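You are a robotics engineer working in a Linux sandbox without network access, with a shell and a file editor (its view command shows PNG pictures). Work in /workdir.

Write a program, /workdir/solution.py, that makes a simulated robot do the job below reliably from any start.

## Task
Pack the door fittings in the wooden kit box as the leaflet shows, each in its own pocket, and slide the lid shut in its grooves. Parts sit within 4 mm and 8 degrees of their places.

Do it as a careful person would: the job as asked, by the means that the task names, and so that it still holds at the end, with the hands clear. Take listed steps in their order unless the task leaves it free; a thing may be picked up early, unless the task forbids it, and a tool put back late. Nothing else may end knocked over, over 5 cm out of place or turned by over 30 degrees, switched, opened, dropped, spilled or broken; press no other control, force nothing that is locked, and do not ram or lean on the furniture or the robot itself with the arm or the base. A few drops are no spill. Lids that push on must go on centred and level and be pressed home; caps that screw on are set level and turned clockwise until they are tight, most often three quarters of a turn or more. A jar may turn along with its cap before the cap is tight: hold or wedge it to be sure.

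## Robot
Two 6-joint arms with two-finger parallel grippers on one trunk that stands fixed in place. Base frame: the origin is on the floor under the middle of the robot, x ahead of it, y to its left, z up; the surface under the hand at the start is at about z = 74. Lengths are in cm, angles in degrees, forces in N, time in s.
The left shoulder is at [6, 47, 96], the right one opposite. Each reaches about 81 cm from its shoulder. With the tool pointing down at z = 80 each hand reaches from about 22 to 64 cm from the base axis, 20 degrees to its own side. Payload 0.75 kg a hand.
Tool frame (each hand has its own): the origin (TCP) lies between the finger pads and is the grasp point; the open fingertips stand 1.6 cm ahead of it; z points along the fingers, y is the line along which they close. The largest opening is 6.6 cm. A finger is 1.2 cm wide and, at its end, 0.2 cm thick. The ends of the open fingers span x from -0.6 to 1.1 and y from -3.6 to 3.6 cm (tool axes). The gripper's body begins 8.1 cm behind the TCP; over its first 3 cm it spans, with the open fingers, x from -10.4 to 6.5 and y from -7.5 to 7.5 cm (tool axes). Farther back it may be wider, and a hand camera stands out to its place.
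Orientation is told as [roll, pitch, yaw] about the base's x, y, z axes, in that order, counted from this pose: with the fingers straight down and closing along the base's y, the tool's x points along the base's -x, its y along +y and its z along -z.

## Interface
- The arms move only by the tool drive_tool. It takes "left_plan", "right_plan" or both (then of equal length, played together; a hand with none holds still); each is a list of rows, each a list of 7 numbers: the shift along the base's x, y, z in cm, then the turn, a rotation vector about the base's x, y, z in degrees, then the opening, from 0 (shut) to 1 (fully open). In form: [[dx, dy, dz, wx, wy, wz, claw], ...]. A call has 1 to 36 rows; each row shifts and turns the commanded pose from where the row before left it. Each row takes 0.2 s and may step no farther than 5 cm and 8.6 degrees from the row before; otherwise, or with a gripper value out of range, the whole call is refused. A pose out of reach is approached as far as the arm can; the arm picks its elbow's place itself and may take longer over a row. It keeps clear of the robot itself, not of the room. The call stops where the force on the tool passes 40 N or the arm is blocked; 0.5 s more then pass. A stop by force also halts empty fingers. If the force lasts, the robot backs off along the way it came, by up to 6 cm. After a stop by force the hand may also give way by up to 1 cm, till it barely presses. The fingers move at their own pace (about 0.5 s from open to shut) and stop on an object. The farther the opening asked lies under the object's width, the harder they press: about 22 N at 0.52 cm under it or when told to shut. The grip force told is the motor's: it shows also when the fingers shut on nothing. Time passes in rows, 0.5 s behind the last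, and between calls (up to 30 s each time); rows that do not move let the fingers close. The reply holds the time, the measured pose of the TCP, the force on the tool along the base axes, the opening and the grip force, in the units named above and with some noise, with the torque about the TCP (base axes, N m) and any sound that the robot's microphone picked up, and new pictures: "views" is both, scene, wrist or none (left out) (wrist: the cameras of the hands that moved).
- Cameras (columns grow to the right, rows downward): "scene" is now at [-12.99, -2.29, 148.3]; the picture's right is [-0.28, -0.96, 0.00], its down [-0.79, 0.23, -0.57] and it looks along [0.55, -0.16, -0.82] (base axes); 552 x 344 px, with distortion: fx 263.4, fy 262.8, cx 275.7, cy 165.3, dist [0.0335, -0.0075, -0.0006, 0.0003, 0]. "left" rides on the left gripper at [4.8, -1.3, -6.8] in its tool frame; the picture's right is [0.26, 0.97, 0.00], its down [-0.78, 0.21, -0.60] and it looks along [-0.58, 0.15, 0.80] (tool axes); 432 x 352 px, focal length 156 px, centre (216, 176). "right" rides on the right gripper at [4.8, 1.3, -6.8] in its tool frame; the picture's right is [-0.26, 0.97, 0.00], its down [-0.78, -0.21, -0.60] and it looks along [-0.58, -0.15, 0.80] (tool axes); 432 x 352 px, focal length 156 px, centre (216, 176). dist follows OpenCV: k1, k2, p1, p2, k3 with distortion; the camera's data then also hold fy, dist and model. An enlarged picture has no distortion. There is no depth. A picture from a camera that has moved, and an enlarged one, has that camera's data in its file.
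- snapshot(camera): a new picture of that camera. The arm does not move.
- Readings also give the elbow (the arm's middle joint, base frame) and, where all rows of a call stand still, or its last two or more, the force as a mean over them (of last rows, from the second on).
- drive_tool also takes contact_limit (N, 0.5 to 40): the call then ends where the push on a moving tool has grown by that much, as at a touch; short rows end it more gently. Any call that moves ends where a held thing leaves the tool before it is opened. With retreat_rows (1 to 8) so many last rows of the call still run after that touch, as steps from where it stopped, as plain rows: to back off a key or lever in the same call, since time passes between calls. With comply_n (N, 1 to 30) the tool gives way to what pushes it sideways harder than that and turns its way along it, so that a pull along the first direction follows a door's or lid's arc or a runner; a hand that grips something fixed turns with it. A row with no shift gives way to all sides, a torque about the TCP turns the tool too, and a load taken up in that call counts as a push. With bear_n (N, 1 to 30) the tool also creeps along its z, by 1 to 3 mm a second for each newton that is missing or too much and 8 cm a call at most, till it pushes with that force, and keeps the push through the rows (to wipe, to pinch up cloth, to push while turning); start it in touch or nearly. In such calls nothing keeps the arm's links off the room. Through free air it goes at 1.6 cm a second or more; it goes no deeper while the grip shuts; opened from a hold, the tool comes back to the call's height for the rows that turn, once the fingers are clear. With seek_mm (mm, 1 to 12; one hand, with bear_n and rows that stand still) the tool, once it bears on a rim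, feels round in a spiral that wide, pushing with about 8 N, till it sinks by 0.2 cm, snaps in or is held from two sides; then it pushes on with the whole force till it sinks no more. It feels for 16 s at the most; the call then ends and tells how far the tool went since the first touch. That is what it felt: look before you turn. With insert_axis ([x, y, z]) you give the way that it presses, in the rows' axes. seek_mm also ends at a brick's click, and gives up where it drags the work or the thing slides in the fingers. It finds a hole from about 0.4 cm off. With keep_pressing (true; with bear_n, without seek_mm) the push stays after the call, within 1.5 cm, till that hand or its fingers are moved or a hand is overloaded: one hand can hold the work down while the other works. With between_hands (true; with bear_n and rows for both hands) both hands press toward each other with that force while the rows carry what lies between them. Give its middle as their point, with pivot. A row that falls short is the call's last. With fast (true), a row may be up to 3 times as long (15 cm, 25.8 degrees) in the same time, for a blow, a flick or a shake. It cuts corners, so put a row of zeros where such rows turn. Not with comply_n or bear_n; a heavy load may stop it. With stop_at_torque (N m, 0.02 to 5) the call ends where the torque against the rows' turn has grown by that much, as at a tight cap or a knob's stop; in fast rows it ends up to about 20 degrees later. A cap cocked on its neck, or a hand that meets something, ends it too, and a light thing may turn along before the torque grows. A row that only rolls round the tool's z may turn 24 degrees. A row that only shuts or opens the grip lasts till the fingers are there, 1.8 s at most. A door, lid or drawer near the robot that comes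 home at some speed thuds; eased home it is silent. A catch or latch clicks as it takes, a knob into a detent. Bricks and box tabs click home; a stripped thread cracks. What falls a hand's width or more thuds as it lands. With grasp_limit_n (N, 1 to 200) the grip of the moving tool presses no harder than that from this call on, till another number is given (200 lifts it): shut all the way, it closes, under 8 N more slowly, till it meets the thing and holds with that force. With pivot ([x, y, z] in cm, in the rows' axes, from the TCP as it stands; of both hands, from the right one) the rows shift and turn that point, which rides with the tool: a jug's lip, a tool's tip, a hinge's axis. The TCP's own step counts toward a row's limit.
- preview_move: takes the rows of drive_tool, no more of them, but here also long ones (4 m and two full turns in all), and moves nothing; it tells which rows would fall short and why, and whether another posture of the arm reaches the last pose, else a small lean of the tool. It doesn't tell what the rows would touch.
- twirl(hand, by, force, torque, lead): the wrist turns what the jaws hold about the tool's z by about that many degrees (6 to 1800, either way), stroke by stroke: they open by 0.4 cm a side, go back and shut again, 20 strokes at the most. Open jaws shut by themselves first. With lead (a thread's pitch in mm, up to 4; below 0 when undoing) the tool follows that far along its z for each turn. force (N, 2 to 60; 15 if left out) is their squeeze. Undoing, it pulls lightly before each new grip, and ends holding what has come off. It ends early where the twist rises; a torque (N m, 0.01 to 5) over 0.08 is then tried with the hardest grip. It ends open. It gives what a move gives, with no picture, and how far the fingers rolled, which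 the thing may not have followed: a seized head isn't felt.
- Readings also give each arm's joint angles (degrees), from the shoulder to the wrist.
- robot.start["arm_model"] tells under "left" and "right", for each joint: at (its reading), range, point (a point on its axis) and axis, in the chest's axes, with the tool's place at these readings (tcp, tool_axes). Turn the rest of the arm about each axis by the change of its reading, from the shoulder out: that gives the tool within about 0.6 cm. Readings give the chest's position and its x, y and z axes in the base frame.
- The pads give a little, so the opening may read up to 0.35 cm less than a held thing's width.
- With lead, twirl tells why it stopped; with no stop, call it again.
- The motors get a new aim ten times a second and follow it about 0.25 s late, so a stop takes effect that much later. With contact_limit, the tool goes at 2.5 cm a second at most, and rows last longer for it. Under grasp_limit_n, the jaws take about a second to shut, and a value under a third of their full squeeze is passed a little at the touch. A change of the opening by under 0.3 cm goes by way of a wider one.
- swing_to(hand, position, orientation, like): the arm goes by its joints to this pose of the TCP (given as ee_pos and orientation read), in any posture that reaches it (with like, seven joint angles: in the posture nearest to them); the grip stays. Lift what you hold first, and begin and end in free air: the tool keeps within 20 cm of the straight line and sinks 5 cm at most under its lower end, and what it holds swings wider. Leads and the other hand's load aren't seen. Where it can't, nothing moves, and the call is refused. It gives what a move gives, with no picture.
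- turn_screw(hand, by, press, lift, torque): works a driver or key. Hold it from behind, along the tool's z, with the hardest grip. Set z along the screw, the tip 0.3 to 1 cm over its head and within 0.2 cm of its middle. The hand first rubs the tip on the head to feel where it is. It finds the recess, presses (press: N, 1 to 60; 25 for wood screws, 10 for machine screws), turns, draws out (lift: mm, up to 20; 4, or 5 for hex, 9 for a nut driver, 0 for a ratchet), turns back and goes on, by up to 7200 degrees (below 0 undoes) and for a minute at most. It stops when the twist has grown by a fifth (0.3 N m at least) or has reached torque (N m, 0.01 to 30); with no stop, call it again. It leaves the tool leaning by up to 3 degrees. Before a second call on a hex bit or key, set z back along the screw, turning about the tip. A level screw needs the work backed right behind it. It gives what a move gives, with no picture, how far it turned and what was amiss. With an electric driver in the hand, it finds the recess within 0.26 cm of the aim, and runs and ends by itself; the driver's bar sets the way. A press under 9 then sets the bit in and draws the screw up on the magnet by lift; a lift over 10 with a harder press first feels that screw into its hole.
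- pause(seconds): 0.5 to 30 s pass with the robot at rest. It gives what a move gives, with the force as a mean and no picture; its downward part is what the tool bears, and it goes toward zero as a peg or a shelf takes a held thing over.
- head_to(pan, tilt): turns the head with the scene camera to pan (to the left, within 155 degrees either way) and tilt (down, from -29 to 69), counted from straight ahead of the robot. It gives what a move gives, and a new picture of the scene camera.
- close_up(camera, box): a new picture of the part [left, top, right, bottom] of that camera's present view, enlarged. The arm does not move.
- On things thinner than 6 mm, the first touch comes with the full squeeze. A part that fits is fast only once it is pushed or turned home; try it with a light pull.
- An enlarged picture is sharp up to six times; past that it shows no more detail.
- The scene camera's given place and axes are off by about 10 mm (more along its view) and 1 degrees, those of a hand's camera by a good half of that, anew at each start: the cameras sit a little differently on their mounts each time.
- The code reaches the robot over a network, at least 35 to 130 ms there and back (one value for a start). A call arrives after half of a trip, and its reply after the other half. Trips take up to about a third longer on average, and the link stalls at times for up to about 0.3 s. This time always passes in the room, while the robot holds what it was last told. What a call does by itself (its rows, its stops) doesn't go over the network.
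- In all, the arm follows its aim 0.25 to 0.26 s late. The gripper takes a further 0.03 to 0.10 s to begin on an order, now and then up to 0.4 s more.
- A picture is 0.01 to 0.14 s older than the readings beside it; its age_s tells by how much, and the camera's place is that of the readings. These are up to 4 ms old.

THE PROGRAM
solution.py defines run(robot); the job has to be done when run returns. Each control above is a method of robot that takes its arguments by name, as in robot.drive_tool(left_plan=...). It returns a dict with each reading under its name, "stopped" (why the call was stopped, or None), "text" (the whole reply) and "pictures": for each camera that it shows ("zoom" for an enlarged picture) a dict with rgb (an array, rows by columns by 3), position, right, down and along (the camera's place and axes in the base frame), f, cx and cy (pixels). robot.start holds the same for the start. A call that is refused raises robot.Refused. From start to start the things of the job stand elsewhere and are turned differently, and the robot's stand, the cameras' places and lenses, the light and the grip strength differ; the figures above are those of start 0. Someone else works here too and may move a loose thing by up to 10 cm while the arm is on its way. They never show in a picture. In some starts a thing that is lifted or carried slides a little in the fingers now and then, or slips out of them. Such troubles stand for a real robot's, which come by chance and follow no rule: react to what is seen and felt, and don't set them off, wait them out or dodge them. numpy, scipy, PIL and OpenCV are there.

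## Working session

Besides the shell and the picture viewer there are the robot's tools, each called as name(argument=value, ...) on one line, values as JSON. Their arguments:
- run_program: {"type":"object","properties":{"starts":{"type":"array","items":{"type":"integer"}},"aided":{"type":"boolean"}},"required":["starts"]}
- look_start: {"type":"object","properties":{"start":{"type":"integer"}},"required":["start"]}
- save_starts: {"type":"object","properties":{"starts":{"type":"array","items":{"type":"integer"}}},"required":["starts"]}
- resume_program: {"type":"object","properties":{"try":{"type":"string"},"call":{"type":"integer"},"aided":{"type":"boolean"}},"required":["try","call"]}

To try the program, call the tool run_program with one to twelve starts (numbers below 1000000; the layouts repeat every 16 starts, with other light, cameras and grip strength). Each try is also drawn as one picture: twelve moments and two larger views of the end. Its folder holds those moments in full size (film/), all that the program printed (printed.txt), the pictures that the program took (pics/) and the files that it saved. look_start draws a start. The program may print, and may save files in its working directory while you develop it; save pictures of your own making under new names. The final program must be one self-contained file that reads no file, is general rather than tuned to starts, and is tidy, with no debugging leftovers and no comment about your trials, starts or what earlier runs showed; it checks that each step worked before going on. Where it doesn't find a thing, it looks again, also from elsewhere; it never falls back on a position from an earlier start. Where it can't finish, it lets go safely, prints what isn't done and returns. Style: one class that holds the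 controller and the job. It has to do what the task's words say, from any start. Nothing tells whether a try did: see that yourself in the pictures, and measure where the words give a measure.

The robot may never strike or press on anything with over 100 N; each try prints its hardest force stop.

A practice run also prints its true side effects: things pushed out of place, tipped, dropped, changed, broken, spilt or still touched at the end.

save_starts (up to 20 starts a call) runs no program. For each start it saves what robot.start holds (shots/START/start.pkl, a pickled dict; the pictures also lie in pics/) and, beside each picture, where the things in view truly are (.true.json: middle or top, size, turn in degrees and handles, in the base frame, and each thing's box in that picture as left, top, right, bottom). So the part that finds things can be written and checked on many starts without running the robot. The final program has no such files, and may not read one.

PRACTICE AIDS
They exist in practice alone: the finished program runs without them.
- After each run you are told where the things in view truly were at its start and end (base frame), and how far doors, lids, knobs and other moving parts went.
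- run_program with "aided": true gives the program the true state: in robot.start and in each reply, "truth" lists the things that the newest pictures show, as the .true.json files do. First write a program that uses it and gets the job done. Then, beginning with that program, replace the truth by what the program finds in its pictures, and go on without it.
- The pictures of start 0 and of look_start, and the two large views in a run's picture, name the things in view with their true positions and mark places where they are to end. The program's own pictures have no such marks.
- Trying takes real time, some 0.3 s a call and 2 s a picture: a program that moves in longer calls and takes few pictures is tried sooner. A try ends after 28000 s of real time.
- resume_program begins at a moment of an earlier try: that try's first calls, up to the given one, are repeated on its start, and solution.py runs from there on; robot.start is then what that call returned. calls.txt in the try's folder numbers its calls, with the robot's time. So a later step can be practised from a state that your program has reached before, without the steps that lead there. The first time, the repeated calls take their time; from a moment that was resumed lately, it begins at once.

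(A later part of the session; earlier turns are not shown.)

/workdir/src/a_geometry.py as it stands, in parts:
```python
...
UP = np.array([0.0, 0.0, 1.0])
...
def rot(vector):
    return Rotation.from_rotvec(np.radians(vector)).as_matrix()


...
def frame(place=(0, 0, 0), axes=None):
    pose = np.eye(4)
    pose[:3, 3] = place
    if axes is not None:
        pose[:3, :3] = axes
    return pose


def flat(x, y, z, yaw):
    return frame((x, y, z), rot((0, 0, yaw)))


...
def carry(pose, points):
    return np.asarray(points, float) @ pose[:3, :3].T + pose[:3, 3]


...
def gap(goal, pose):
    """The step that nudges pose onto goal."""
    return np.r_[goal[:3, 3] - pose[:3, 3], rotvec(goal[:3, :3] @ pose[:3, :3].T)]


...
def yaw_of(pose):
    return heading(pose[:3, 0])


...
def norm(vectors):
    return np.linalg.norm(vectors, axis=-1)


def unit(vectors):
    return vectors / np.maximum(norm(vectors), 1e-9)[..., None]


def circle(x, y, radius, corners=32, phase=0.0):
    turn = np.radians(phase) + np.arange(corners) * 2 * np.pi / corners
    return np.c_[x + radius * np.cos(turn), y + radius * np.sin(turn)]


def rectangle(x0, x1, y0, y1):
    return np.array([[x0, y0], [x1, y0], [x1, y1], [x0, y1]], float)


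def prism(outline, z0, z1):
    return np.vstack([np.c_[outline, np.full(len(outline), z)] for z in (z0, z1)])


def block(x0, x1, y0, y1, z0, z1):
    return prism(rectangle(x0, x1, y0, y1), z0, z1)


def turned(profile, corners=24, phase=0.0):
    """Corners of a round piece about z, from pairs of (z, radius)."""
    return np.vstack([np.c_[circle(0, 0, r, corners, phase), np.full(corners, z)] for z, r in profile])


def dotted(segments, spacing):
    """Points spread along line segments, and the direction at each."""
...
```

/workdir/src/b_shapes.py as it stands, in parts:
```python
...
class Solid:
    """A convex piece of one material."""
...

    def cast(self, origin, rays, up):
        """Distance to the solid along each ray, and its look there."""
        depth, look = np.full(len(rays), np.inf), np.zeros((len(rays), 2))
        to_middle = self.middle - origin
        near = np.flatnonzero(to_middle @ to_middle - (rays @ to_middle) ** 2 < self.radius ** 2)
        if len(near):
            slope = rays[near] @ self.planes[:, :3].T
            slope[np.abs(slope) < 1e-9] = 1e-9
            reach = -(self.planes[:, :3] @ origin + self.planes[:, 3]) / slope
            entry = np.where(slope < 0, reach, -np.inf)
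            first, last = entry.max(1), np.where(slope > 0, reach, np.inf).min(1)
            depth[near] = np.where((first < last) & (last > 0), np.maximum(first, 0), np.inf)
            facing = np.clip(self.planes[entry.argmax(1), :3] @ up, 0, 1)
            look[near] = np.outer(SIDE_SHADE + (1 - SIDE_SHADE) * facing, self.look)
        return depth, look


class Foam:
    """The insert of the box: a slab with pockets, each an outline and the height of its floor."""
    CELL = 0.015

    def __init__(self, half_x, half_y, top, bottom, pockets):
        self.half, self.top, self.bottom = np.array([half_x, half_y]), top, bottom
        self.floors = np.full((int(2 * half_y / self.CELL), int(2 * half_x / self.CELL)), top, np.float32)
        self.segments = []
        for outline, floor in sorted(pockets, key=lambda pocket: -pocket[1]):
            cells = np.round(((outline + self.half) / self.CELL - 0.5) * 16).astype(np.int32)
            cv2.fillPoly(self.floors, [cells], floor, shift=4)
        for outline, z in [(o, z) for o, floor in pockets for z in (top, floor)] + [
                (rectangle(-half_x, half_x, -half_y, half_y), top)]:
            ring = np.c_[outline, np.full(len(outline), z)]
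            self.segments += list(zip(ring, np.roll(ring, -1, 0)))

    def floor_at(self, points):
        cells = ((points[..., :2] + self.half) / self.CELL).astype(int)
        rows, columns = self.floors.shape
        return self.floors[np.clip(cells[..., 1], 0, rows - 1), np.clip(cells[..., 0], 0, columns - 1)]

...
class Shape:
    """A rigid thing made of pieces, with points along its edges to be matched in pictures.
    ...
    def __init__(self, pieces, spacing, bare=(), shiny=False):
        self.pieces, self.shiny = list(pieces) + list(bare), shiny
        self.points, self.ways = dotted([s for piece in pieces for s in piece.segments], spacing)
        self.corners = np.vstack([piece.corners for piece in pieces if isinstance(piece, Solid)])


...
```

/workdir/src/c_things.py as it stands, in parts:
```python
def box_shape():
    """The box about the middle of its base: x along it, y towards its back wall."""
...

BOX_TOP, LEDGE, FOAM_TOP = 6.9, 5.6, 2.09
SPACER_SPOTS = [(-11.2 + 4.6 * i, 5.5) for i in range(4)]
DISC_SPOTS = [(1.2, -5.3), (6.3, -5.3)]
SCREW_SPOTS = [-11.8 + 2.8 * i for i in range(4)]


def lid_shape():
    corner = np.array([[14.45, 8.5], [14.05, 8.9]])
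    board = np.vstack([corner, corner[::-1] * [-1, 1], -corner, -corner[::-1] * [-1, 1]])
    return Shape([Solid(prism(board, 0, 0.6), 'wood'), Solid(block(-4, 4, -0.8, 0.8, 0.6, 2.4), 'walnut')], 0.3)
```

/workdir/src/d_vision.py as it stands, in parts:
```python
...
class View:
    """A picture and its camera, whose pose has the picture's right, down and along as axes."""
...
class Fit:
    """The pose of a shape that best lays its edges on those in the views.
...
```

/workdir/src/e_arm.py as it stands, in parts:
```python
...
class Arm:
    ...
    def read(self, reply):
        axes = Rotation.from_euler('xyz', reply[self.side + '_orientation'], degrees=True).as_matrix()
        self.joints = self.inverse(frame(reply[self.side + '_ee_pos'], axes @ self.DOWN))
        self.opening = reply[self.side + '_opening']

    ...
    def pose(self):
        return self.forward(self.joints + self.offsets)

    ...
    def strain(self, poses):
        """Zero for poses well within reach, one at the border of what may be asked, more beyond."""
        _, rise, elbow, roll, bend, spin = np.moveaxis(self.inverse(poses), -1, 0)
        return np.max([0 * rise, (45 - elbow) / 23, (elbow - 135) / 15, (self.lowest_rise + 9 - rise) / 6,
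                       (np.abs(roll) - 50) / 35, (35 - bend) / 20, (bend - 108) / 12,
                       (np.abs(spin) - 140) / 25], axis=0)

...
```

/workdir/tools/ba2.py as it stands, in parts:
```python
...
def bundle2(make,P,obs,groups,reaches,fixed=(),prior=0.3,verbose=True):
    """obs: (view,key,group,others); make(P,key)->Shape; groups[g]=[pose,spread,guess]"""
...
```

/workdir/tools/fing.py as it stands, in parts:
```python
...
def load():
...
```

View /tmp/a.png

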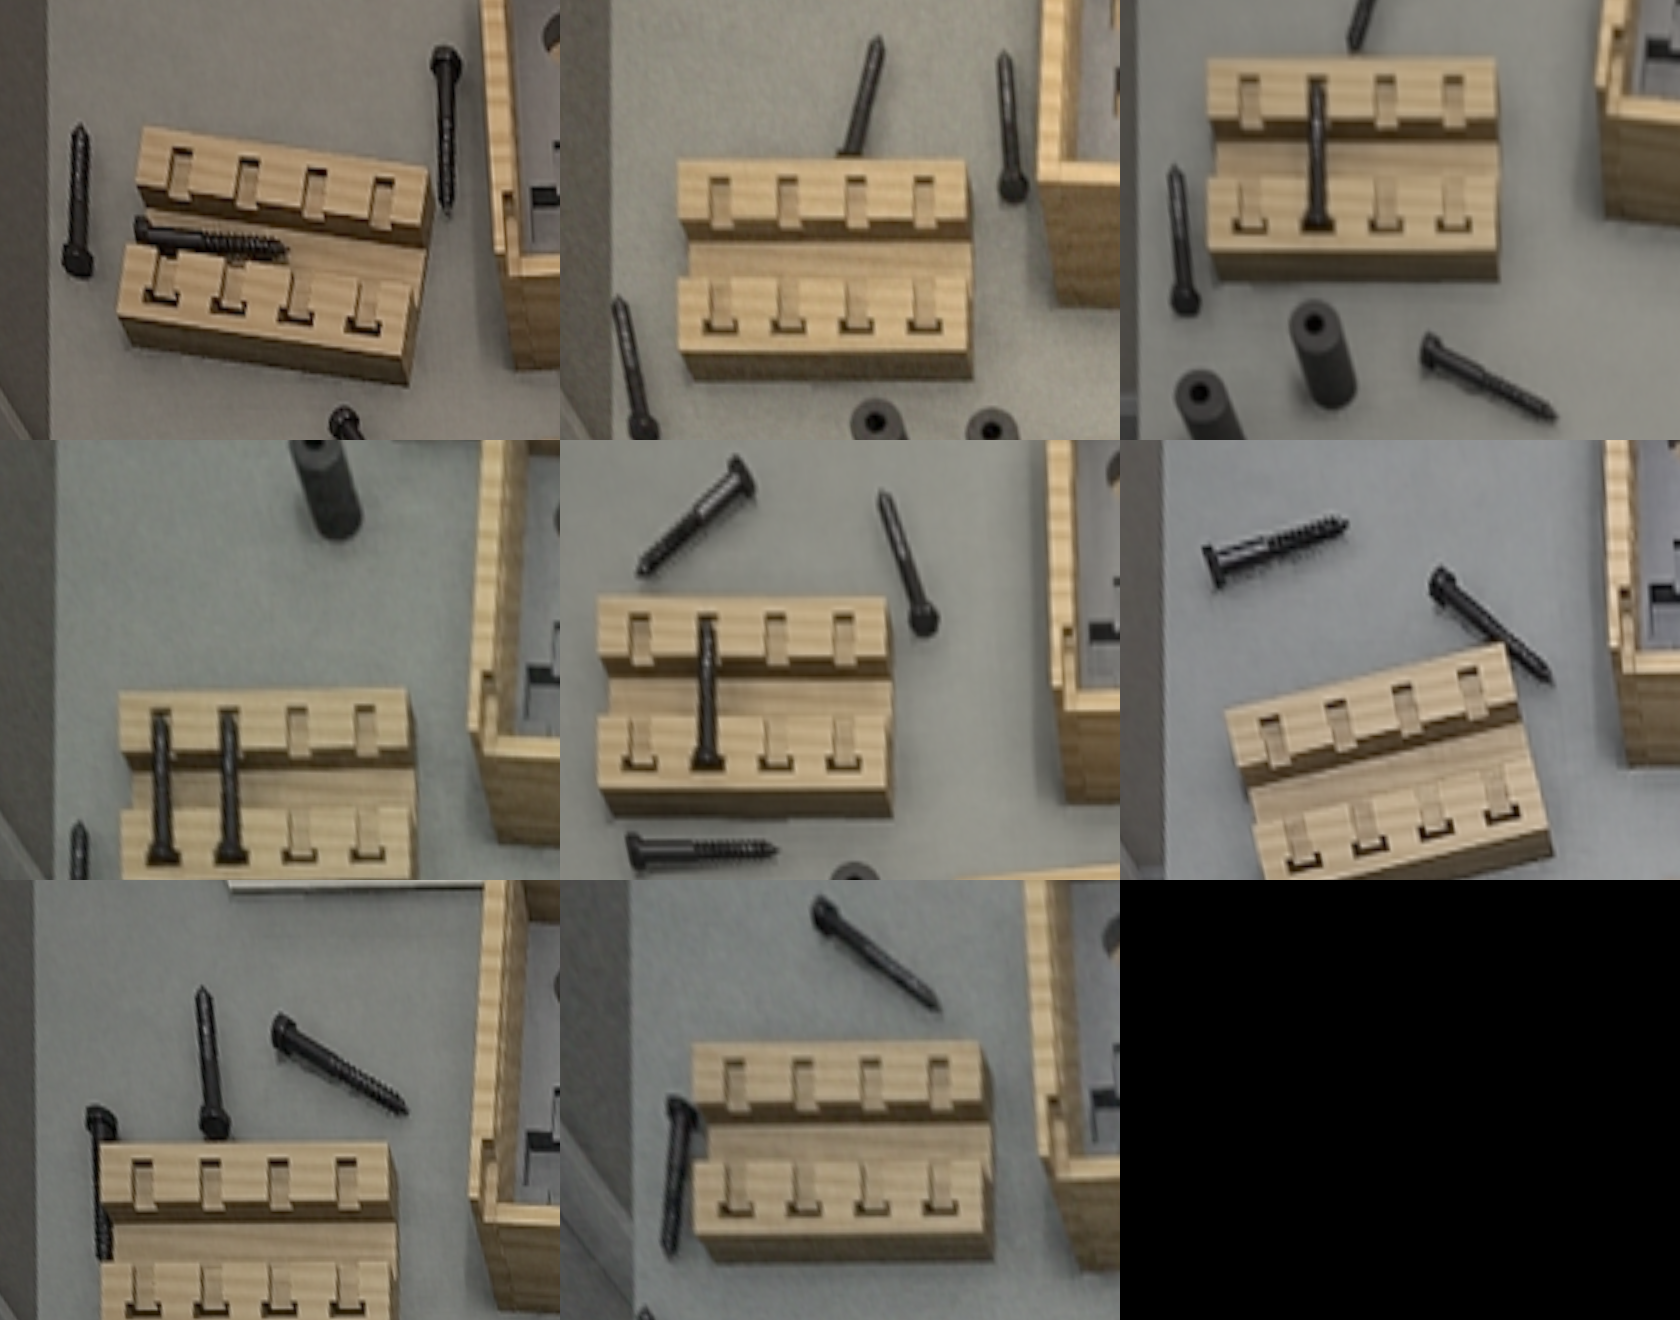

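```bash
cd /workdir && cat > /tmp/t.py <<'E'
exec(open('/workdir/tools/dev.py').read()); exec(open('/workdir/tools/ba2.py').read())
def make(P,k):
    p=type('P',(),P)
    return Shape([Solid(block(-p.l,p.l,-p.w,p.a,0,p.h),'wood'),Solid(block(-p.l,p.l,p.b,p.w,0,p.h),'wood'),Solid(block(-p.l,p.l,p.a,p.b,0,p.f),'wood')],.25)
P=dict(l=7.25,w=4.8,a=-1.25,b=1.5,h=2.0,f=.6)
C=[(276,242,-98),(263,254,-90),(233,156,-90),(147,346,-88),(185,252,-90),(270,332,-77),(127,360,-90),(282,258,-90)]
obs=[];G={}
for n,(u,v,yaw) in enumerate(C):
    l,b=pickle.load(open(f'/tmp/l{n}.pkl','rb')); T=flat(66-v*.05,40-u*.05+b['centre'][1],74,yaw)
    F=Fit([l],make(P,0),T,[.5,.5,.05,.1,.1,3]); G[n]=[F.pose,[1,1,.08,.2,.2,3],F.pose]; obs.append((l,0,n,[])); print(n,F.share,F.pose[:3,3],yaw_of(F.pose),F.pose[1,3]-b['centre'][1])
bundle2(make,P,obs,G,(5,4,4,3,3,2,2,2))
def make(P,k):
    p=type('P',(),P)
    corner = np.array([[p.l, p.w-p.c], [p.l-p.c, p.w]])
    board = np.vstack([corner, corner[::-1] * [-1, 1], -corner, -corner[::-1] * [-1, 1]])
    return Shape([Solid(prism(board, 0, p.t), 'wood'), Solid(block(-p.hl, p.hl, p.h0, p.h1, p.t, p.hz), 'walnut')], 0.25)
P=dict(l=14.45,w=8.9,c=.4,t=.6,hl=4,h0=-.8,h1=.8,hz=2.4); obs=[];G={}
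for run in('007_start0','007_start3'):
    st,log=pickle.load(open(f'runs/{run}/log.pkl','rb')); data=pickle.load(open(f'runs/{run}/data.pkl','rb'))[0]
    for d in data:
        if d[0]=='cal' and d[3]==1:
            v=View(log[d[2]][3]['pictures'][d[1]],d[5]); k=len(G); G[k]=[d[4],[.5,.5,.5,1,1,1],d[4]]; obs.append((v,0,k,[]))
bundle2(make,P,obs,G,(3,3,3,2,2,2),fixed=('l',))
E
python3 /tmp/t.py; python3 - <<'E'
import cv2,numpy as np,pickle
st,log=pickle.load(open('/workdir/runs/007_start3/log.pkl','rb'))
z=[r['pictures']['zoom']['rgb'][:,:,::-1] for t,n,k,r in log if t in('scene','hand') and n=='close_up']
ims=[z[0],z[5],z[6],z[7],z[8],cv2.imread('/workdir/runs/003_start3/pics/007_zoom.png')]
H=max(i.shape[0] for i in ims);W=max(i.shape[1] for i in ims)
ims=[np.pad((255*(i/255)**.7).astype(np.uint8),((0,H-i.shape[0]),(0,W-i.shape[1]),(0,0))) for i in ims]
cv2.imwrite('/tmp/a.png',np.vstack([np.hstack(ims[r:r+3]) for r in (0,3)]))
E
```

```text
0 0.7349397590361446 [53.98 21.81 73.97] -98.36585657822272 26.409519835610617
1 0.7380352644836272 [53.27 22.52 73.97] -89.74019420057238 26.924245466937784
2 0.7990314769975787 [58.31 17.5  73.98] -90.04030560220374 28.404778505141437
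3 0.32917705735660846 [48.65 32.78 73.99] -89.20797745770307 32.08259618648207
4 0.7620253164556962 [53.38 22.52 73.97] -90.19697016473391 30.918414789578563
5 0.7376623376623377 [49.56 21.88 73.97] -76.29990712091062 26.68101390446314
6 0.3247058823529412 [48.09 32.37 73.98] -89.92295617459483 32.66735711242453
7 0.800498753117207 [53.16 32.56 73.97] -89.56208006132763 26.156553357814026
n 3228 share 0.83 med 0.1 last step 0.006
{'l': 7.212, 'w': 4.79, 'a': '-1.13+-0.07', 'b': 1.847, 'h': 1.895, 'f': '0.57+-0.02'}
n 9874 share 0.87 med 0.12 last step 0.043
{'w': 8.912, 'c': 0.482, 't': '0.30+-0.06', 'hl': 4.885, 'h0': -0.796, 'h1': 0.786, 'hz': '2.13+-0.06'}
```

View /tmp/a.png

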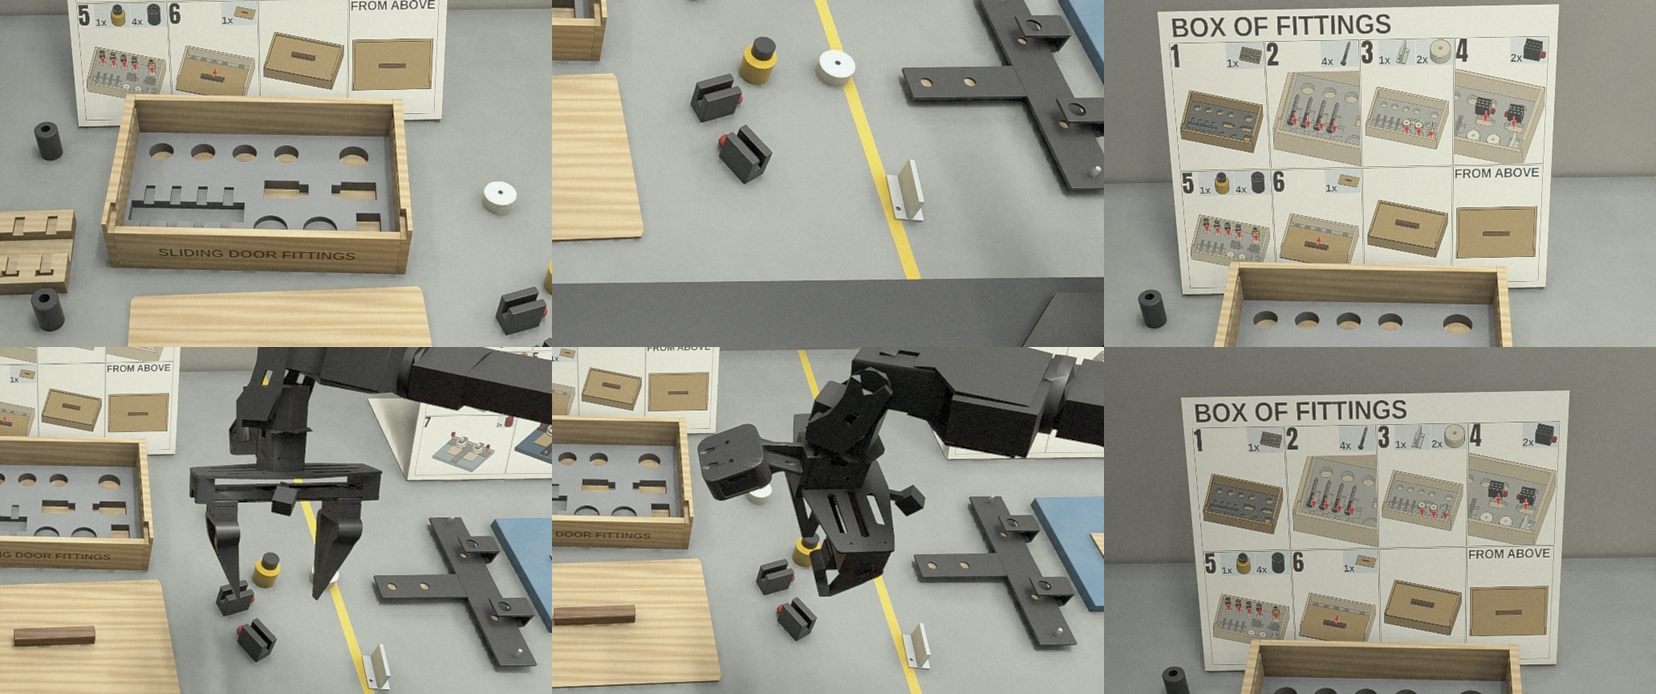

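```bash
cd /workdir && python3 - <<'E'
import re
s=open('src/b_shapes.py').read()
s=s.replace('''        return depth, look


class Foam:''','''        return depth, look

    def tops(self, pose, spots):
        """The height of the solid's upper face over each spot of the table, or zero."""
        normals = self.planes[:, :3] @ pose[:3, :3].T
        rises = np.where(np.abs(normals[:, 2]) < 1e-4, 1e-4, normals[:, 2])
        levels = (normals @ pose[:3, 3] - self.planes[:, 3] - spots @ normals[:, :2].T) / rises
        upper, lower = levels[:, rises > 0].min(1), levels[:, rises < 0].max(1)
        return np.where(upper >= lower, upper, 0)

    def holds(self, points, margin):
        return (points @ self.planes[:, :3].T + self.planes[:, 3]).max(-1) < -margin


class Foam:''')
s=s.replace('''        self.floors = np.full(''','''        self.corners = block(-half_x, half_x, -half_y, half_y, bottom, top)
        self.floors = np.full(''')
s=s.replace('''    def cast(self, origin, rays, up):
        fall =''','''    def tops(self, pose, spots):
        own = (spots - pose[:2, 3]) @ pose[:2, :2]
        return np.where((np.abs(own) < self.half).all(1), pose[2, 3] + self.floor_at(own), 0)

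    def cast(self, origin, rays, up):
        fall =''')
s=s.replace("np.vstack([piece.corners for piece in pieces if isinstance(piece, Solid)])","np.vstack([piece.corners for piece in pieces])")
open('src/b_shapes.py','w').write(s)
s=open('src/c_things.py').read()
s=s[:s.index('\n\nBOX_TOP, LEDGE')]
head='''

BOX_TOP, LEDGE, FOAM_TOP = 6.9, 5.6, 2.09
SPACER_SPOTS = [(-11.2 + 4.6 * i, 5.5) for i in range(4)]
DISC_SPOTS = [(1.2, -5.3), (6.3, -5.3)]
SCREW_SPOTS = [-11.8 + 2.8 * i for i in range(4)]
PINCH = np.array([0.35, 0.0, 1.35])
'''
tail='''

def lid_shape():
    corner = np.array([[14.45, 8.42], [13.97, 8.9]])
    board = np.vstack([corner, corner[::-1] * [-1, 1], -corner, -corner[::-1] * [-1, 1]])
    return Shape([Solid(prism(board, 0, 0.6), 'wood'), Solid(block(-4.9, 4.9, -0.8, 0.8, 0.6, 2.4), 'walnut')], 0.3)


def rack_shape():
    bars = [(-4.8, -1.1, 2.0), (-1.1, 1.7, 0.6), (1.7, 4.8, 2.0)]
    return Shape([Solid(block(-7.2, 7.2, y0, y1, 0, top), 'wood') for y0, y1, top in bars], 0.25)


def screw_shape():
    pieces = [turned([(-3.8, 0.82), (-3.22, 0.82)], 6), turned([(-3.22, 0.445), (-0.5, 0.445)], 12, 15),
              turned([(-0.5, 0.4), (3.08, 0.4), (3.8, 0.03)], 12, 15)]
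    return Shape([Solid(piece[:, [0, 2, 1]], 'black') for piece in pieces], 0.15)


def guide_shape():
    pieces = [Solid(block(-1.2, 1.2, -2.2, 2.2, -1.7, -1.4), 'metal'),
              Solid(block(-0.25, 0.25, -2.2, 2.2, -1.4, 1.7), 'metal')]
    return Shape(pieces, 0.15, shiny=True)


def disc_shape():
    return Shape([Solid(turned([(-0.9, 1.58), (-0.78, 1.7), (0.78, 1.7), (0.9, 1.58)], 32), 'white'),
                  Solid(turned([(-0.91, 0.29), (0.91, 0.29)], 12), 'black')], 0.15)


def stop_shape():
    body = [block(-2.3, 1.3, -0.4, 0.4, -1.8, -0.4)] + [block(-2.3, 1.3, y, y + 0.8, -1.8, 1.8) for y in (-1.2, 0.4)]
    bumper = turned([(1.3, 0.7), (2.06, 0.7), (2.3, 0.48)], 16)[:, [2, 0, 1]] - 0.8 * UP
    return Shape([Solid(piece, 'black') for piece in body] + [Solid(bumper, 'red')], 0.15)


def wax_shape():
    return Shape([Solid(turned([(-2.3, 1.55), (0.46, 1.55), (1.0, 1.07)], 32), 'yellow'),
                  Solid(turned([(1.0, 1.07), (2.21, 1.07), (2.3, 0.98)], 24), 'black')], 0.15)


def spacer_shape():
    return Shape([Solid(turned([(-1.9, 1.3), (1.9, 1.3)], 24), 'black'),
                  Solid(turned([(-1.91, 0.54), (1.91, 0.54)], 16), 'hole')], 0.15)


def finger_section(z):
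    """The corners of a finger's cut at a place along the tool; y counts outward from the gap."""
    x0, x1, outer = (np.interp(z, (-8, -5, -2, 1.49), values) for values in (
        (-3.0, -2.54, -1.43, -0.14), (2.7, 2.14, 1.51, 0.84), (3.0, 2.96, 1.76, 0.18)))
    return np.c_[rectangle(x0, x1, 0.104 * (1.5 - z), outer), np.full(4, z)]


def fingers_shape(opening):
    ring = circle(1.43, -5.14, 1.4, 12)
    knuckle = np.vstack([np.c_[ring[:, 0], np.full(12, y), ring[:, 1]] for y in (0.6, 2.7)] + [finger_section(-8)])
    blades = [np.vstack([finger_section(z) for z in ends]) for ends in ((1.49, -2), (-2, -5))]

    def pair(corners, look):
        return [Solid((corners + [0, opening / 2, 0]) * [1, side, 1], look) for side in (1, -1)]

    return Shape(pair(blades[0], 'finger') + pair(blades[1], 'finger'), 0.12, bare=pair(knuckle, 'unknown'))


def hand_points():
    """Points on the shut hand's lower skin, and the way that each goes for a centimetre of opening."""
    cuts = [finger_section(z) for z in (1.49, 1.0, 0.4, -0.3, -1.1, -2, -3, -4, -5, -6.4)]
    finger = np.vstack(cuts + [(cut[2:3] + cut[3:]) / 2 for cut in cuts])
    body = []
    for x0, x1, half, z in ((-3.8, 3.8, 8.0, -7.5), (4.0, 7.0, 2.8, -6.2), (-10.9, -4.5, 2.8, -7.5),
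                            (-10.9, 4.5, 2.8, -12.5), (-3.8, 3.8, 8.0, -11.5)):
        rim = np.c_[rectangle(x0, x1, -half, half), np.full(4, z)]
        body += [rim, dotted(zip(rim, np.roll(rim, 1, 0)), 1.0 if z > -10 else 3.0)[0]]
    points = np.vstack([finger, finger * [1, -1, 1]] + body)
    ways = np.zeros_like(points)
    ways[:2 * len(finger), 1] = np.repeat([0.5, -0.5], len(finger))
    return points, ways


HAND_POINTS, HAND_WAYS = hand_points()


def hand_at(openings):
    return HAND_POINTS + np.multiply.outer(openings, HAND_WAYS)


class Kind:
    """A sort of thing: its shape, how it may be gripped, how it can lie, and the turns that leave it as it was.

    A pinch is a point, the line along which the fingers close there, the width, and a cost.
    The first rest is the usual one.
    """

    def __init__(self, name, shape, pinches=(), rests=((0, 0, 0),), turns=((0, 0, 0),), axis=None):
        self.name, self.shape, self.axis = name, shape, axis
        self.turns = np.array([frame(axes=rot(turn)) for turn in turns])
        if axis == 2:
            self.turns = np.array([flat(0, 0, 0, yaw) @ turn for turn in self.turns for yaw in range(0, 360, 15)])
        self.rests = [frame(-UP * (shape.corners @ rot(rest)[2]).min(), rot(rest)) for rest in rests]
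        self.radius = norm(shape.corners[:, :2]).max()
        grips = [(self.grip(point, line * side, swing), width, cost)
                 for point, line, width, cost in pinches for side in ((1,) if axis == 2 else (1, -1))
                 for swing in (range(-180, 180, 10) if len(rests) > 1 else range(-50, 51, 10))]
        grips = [grip for grip in grips if not self.fouls(*grip[:2])]
        self.grips, self.widths, self.costs = (np.array([grip[k] for grip in grips]) for k in range(3))

    @staticmethod
    def grip(point, line, swing):
        """The tool's pose in the thing's frame when it pinches a point."""
        along = rot(line * swing) @ unit(line * line[2] - UP)
        axes = np.c_[np.cross(line, along), line, along]
        return frame(point - axes @ PINCH, axes)

    def fouls(self, grip, width):
        points = carry(grip, hand_at(width + 0.2))
        return any(piece.holds(points, 0.03).any() for piece in self.shape.pieces if isinstance(piece, Solid))

    def levelled(self, pose):
        """The same pose, spun about the thing's own round axis till its x lies level."""
        if self.axis is None or abs(pose[2, self.axis]) > 0.98:
            return pose
        axis = pose[:3, self.axis]
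        x = unit(np.cross(axis, UP))
        return frame(pose[:3, 3], np.c_[x, axis, np.cross(x, axis)] if self.axis == 1 else
                     np.c_[x, np.cross(axis, x), axis])


X, Y = np.eye(3)[:2]
HALF_TURN = ((0, 0, 0), (0, 0, 180))
FLIP = ((0, 0, 0), (180, 0, 0))
ON_SIDE = ((0, 0, 0), (90, 0, 0))
BOX = Kind('box', box_shape(), [((x, y, z - 1.5), Y, 0.9, abs(x)) for x in (-1.5, 0, 1.5)
                                for y, z in ((-8.95, LEDGE), (8.95, BOX_TOP))])
LID = Kind('lid', lid_shape(), [((0, 0, 1.2), Y, 1.6, 0)], turns=HALF_TURN)
RACK = Kind('rack', rack_shape())
SCREW = Kind('coach screw', screw_shape(), axis=1, pinches=[
    (rot((0, roll, 0)) @ (0, y, -0.25), rot((0, roll, 0)) @ X, 0.85, 0.8 * abs(y - 0.4))
    for y in (-2.1, -1.2, -0.3, 0.4, 1.3, 2.2) for roll in (-28, -20, -10, 0, 10, 20, 28)])
GUIDE = Kind('floor guide', guide_shape(), turns=HALF_TURN, rests=((0, 0, 0), (0, 107, 0)),
             pinches=[((0, 0, 0.5), X, 0.5, 0), ((0, 0, 1.0), X, 0.5, 0.5), ((0, 0, 0.6), Y, 4.4, 2.0)])
DISC = Kind('anti-jump disc', disc_shape(), [((0, 0, 0.15), X, 3.4, 0)], ON_SIDE, FLIP, axis=2)
STOP = Kind('track stop', stop_shape(), rests=((0, 0, 0), (90, 0, 0), (-90, 0, 0), (0, -90, 0), (180, 0, 0)),
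            pinches=[((-0.5, 0, 0.2), Y, 2.4, 0), ((-0.5, 0.75, 0.8), X, 3.6, 2.0), ((-0.5, -0.75, 0.8), X, 3.6, 2.0)])
WAX = Kind('wax pot', wax_shape(), [((0, 0, -0.2), X, 3.1, 0), ((0, 0, 1.55), X, 2.14, 1.0)],
           ON_SIDE + ((180, 0, 0),), axis=2)
SPACER = Kind('wall spacer', spacer_shape(), [((0, 0, 0.2), X, 2.6, 0), ((0, 0, 0.9), X, 2.6, 0.5)],
              ON_SIDE, FLIP, axis=2)

# The seats of the parts in the box, in the order of the leaflet.
SEATS = ([(SCREW, flat(x, -3.64, 2.07, 0)) for x in SCREW_SPOTS]
         + [(GUIDE, flat(11.3, -5.22, 2.5, 0))] + [(DISC, flat(x, y, 2.25, 0)) for x, y in DISC_SPOTS]
         + [(STOP, flat(2.7, 0.2, 2.6, 0)), (STOP, flat(9.9, 0.2, 2.6, 180))]
         + [(WAX, flat(10.0, 5.3, 3.1, 0))] + [(SPACER, flat(x, y, 2.7, 0)) for x, y in SPACER_SPOTS])


class Thing:
    """A thing on the table. A packed part has a seat, its pose in the box."""

    def __init__(self, kind, pose):
        self.kind, self.pose, self.seat = kind, pose, None

    @property
    def place(self):
        return self.pose[:3, 3]
'''
open('src/c_things.py','w').write(head+s+tail)
E
cat > src/f_planning.py <<'E'


# ---------------------------------------------------------------- planning

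SLACK = 0.6


class Chart:
    """Values on a grid of the table; rows run along x and columns along y."""

    def __init__(self, low, high, cell, value):
        self.low, self.cell = np.array(low, float), cell
        self.values = np.full(np.ceil((np.array(high) - self.low) / cell).astype(int), value, np.float32)

    def cells(self, points):
        cells = ((np.asarray(points)[..., :2] - self.low) / self.cell).astype(int)
        return tuple(np.clip(cells[..., k], 0, self.values.shape[k] - 1) for k in (0, 1))

    def at(self, points):
        return self.values[self.cells(points)]

    def spots(self):
        return self.low + self.cell * (np.moveaxis(np.indices(self.values.shape), 0, -1) + 0.5)


class Ground(Chart):
    """The heights of all that stands round a place, to tell how much room a hand would have."""
    MARGINS = np.array([0.1, 0.25, 0.45, 0.7, 1.1])

    def __init__(self, things, clutter, middle, half=20.0, cell=0.1):
        super().__init__(middle[:2] - half, middle[:2] + half, cell, 0)
        spots = self.spots()
        self.values[:] = clutter.at(spots)
        for thing in things:
            for piece in thing.kind.shape.pieces:
                rows, columns = self.cells(carry(thing.pose, piece.corners))
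                part = np.s_[rows.min():rows.max() + 1, columns.min():columns.max() + 1]
                tops = piece.tops(thing.pose, spots[part].reshape(-1, 2))
                self.values[part] = np.maximum(self.values[part], tops.reshape(spots[part].shape[:2]))
        self.grown = [cv2.dilate(self.values, cv2.getStructuringElement(cv2.MORPH_ELLIPSE, (size, size)))
                      for size in 2 * np.round(self.MARGINS / cell).astype(int) + 1]

    def room(self, tools, openings):
        """The margin that the hand keeps at each of many poses; zero where it would hit something."""
        points = hand_at(openings) @ tools[:, :3, :3].transpose(0, 2, 1) + tools[:, None, :3, 3]
        cells, room = self.cells(points), np.zeros(len(tools))
        for margin, heights in zip(self.MARGINS, self.grown):
            room[(points[..., 2] > heights[cells] - 0.2).all(1)] = margin
        return room

    def lift(self, points):
        """How far points must rise to clear everything below and beside them."""
        return (self.grown[-1][self.cells(points)] - points[:, 2]).max()


class Site:
    """Places where a thing may be, and what each grip would cost there with each arm.

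    poses holds one row for each place, of poses that all count as the same.
    """

    def __init__(self, arms, poses, grips, widths, ground, fussy=1.0, extras=0.0):
        tools = poses[:, :, None] @ grips
        tilt = np.degrees(np.arccos(np.clip(-tools[..., 2, 2], -1, 1)))
        roll = np.degrees(np.arcsin(np.abs(tools[..., 2, 1])))
        usable = (tilt < 53) & (roll < np.where(widths < 1.0, 30, 12))
        strains = np.full((len(arms),) + usable.shape, np.inf)
        strains[:, usable] = [arm.strain(tools[usable]) for arm in arms]
        usable &= strains.min(0) < 1
        rooms = np.zeros(usable.shape)
        rooms[usable] = ground.room(tools[usable], np.broadcast_to(widths, usable.shape)[usable] + SLACK)
        costs = (4 * strains ** 2 + fussy * (tilt / 25) ** 2 + (roll / 18) ** 2
                 + 0.6 / np.maximum(rooms, 0.01) - 0.5 + np.reshape(extras, (-1, 1)))
        costs[(strains >= 1) | (rooms == 0)] = np.inf
        self.poses, self.rooms, self.choices, self.costs = poses, rooms, costs.argmin(2), costs.min(2)

    def pose(self, arm, place, grip):
        return self.poses[place, self.choices[arm, place, grip]]

    def room(self, arm, place, grip):
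        return self.rooms[place, self.choices[arm, place, grip], grip]


class Move:
    """The first leg of the cheapest way from a start to an end, by way of stages where a thing is gripped anew."""
    REGRIP = 7.0

    def __init__(self, arms, kind, start, end, stages=()):
        sites = [end] + list(stages)
        costs = np.concatenate([site.costs for site in sites], 1)
        places = [(site, place) for site in sites for place in range(len(site.poses))]
        staged = np.array([site is not end for site, _ in places])
        onward = np.where(staged, np.inf, 0.0)
        for _ in range(4 if stages else 0):
            by_grip = (costs + onward[:, None]).min(1, keepdims=True) + kind.costs
            onward = np.where(staged, (costs + by_grip).min((0, 2)) + self.REGRIP, 0.0)
        total = start.costs + kind.costs + costs + onward[:, None]
        arm, place, grip = np.unravel_index(total.argmin(), total.shape)
        site, place = places[place]
        self.cost, self.arm, self.final = total.min(), arms[arm], site is end
        self.grip, self.width = kind.grips[grip], kind.widths[grip]
        self.start, self.room = start.pose(arm, 0, grip), start.room(arm, 0, grip)
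        self.goal = site.pose(arm, place, grip)
E
cat > /tmp/t.py <<'E'
t0=__import__('time').time()
exec(open('/workdir/tools/dev.py').read())
print(time.time()-t0,len(HAND_POINTS),[(k.name,len(k.grips),len(k.turns),[r[2,3].round(2) for r in k.rests]) for k in(BOX,LID,SCREW,GUIDE,DISC,STOP,WAX,SPACER)])
E
python3 /tmp/t.py
```

```text
1.5972204208374023 240 [('box', 118, 1, [np.float64(-0.0)]), ('lid', 20, 2, [np.float64(-0.0)]), ('coach screw', 895, 1, [np.float64(0.71)]), ('floor guide', 190, 2, [np.float64(1.7), np.float64(0.74)]), ('anti-jump disc', 36, 48, [np.float64(0.91), np.float64(1.7)]), ('track stop', 184, 1, [np.float64(1.8), np.float64(1.2), np.float64(1.2), np.float64(2.3), np.float64(1.8)]), ('wax pot', 59, 24, [np.float64(2.3), np.float64(1.55), np.float64(2.3)]), ('wall spacer', 72, 48, [np.float64(1.91), np.float64(1.3)])]
```

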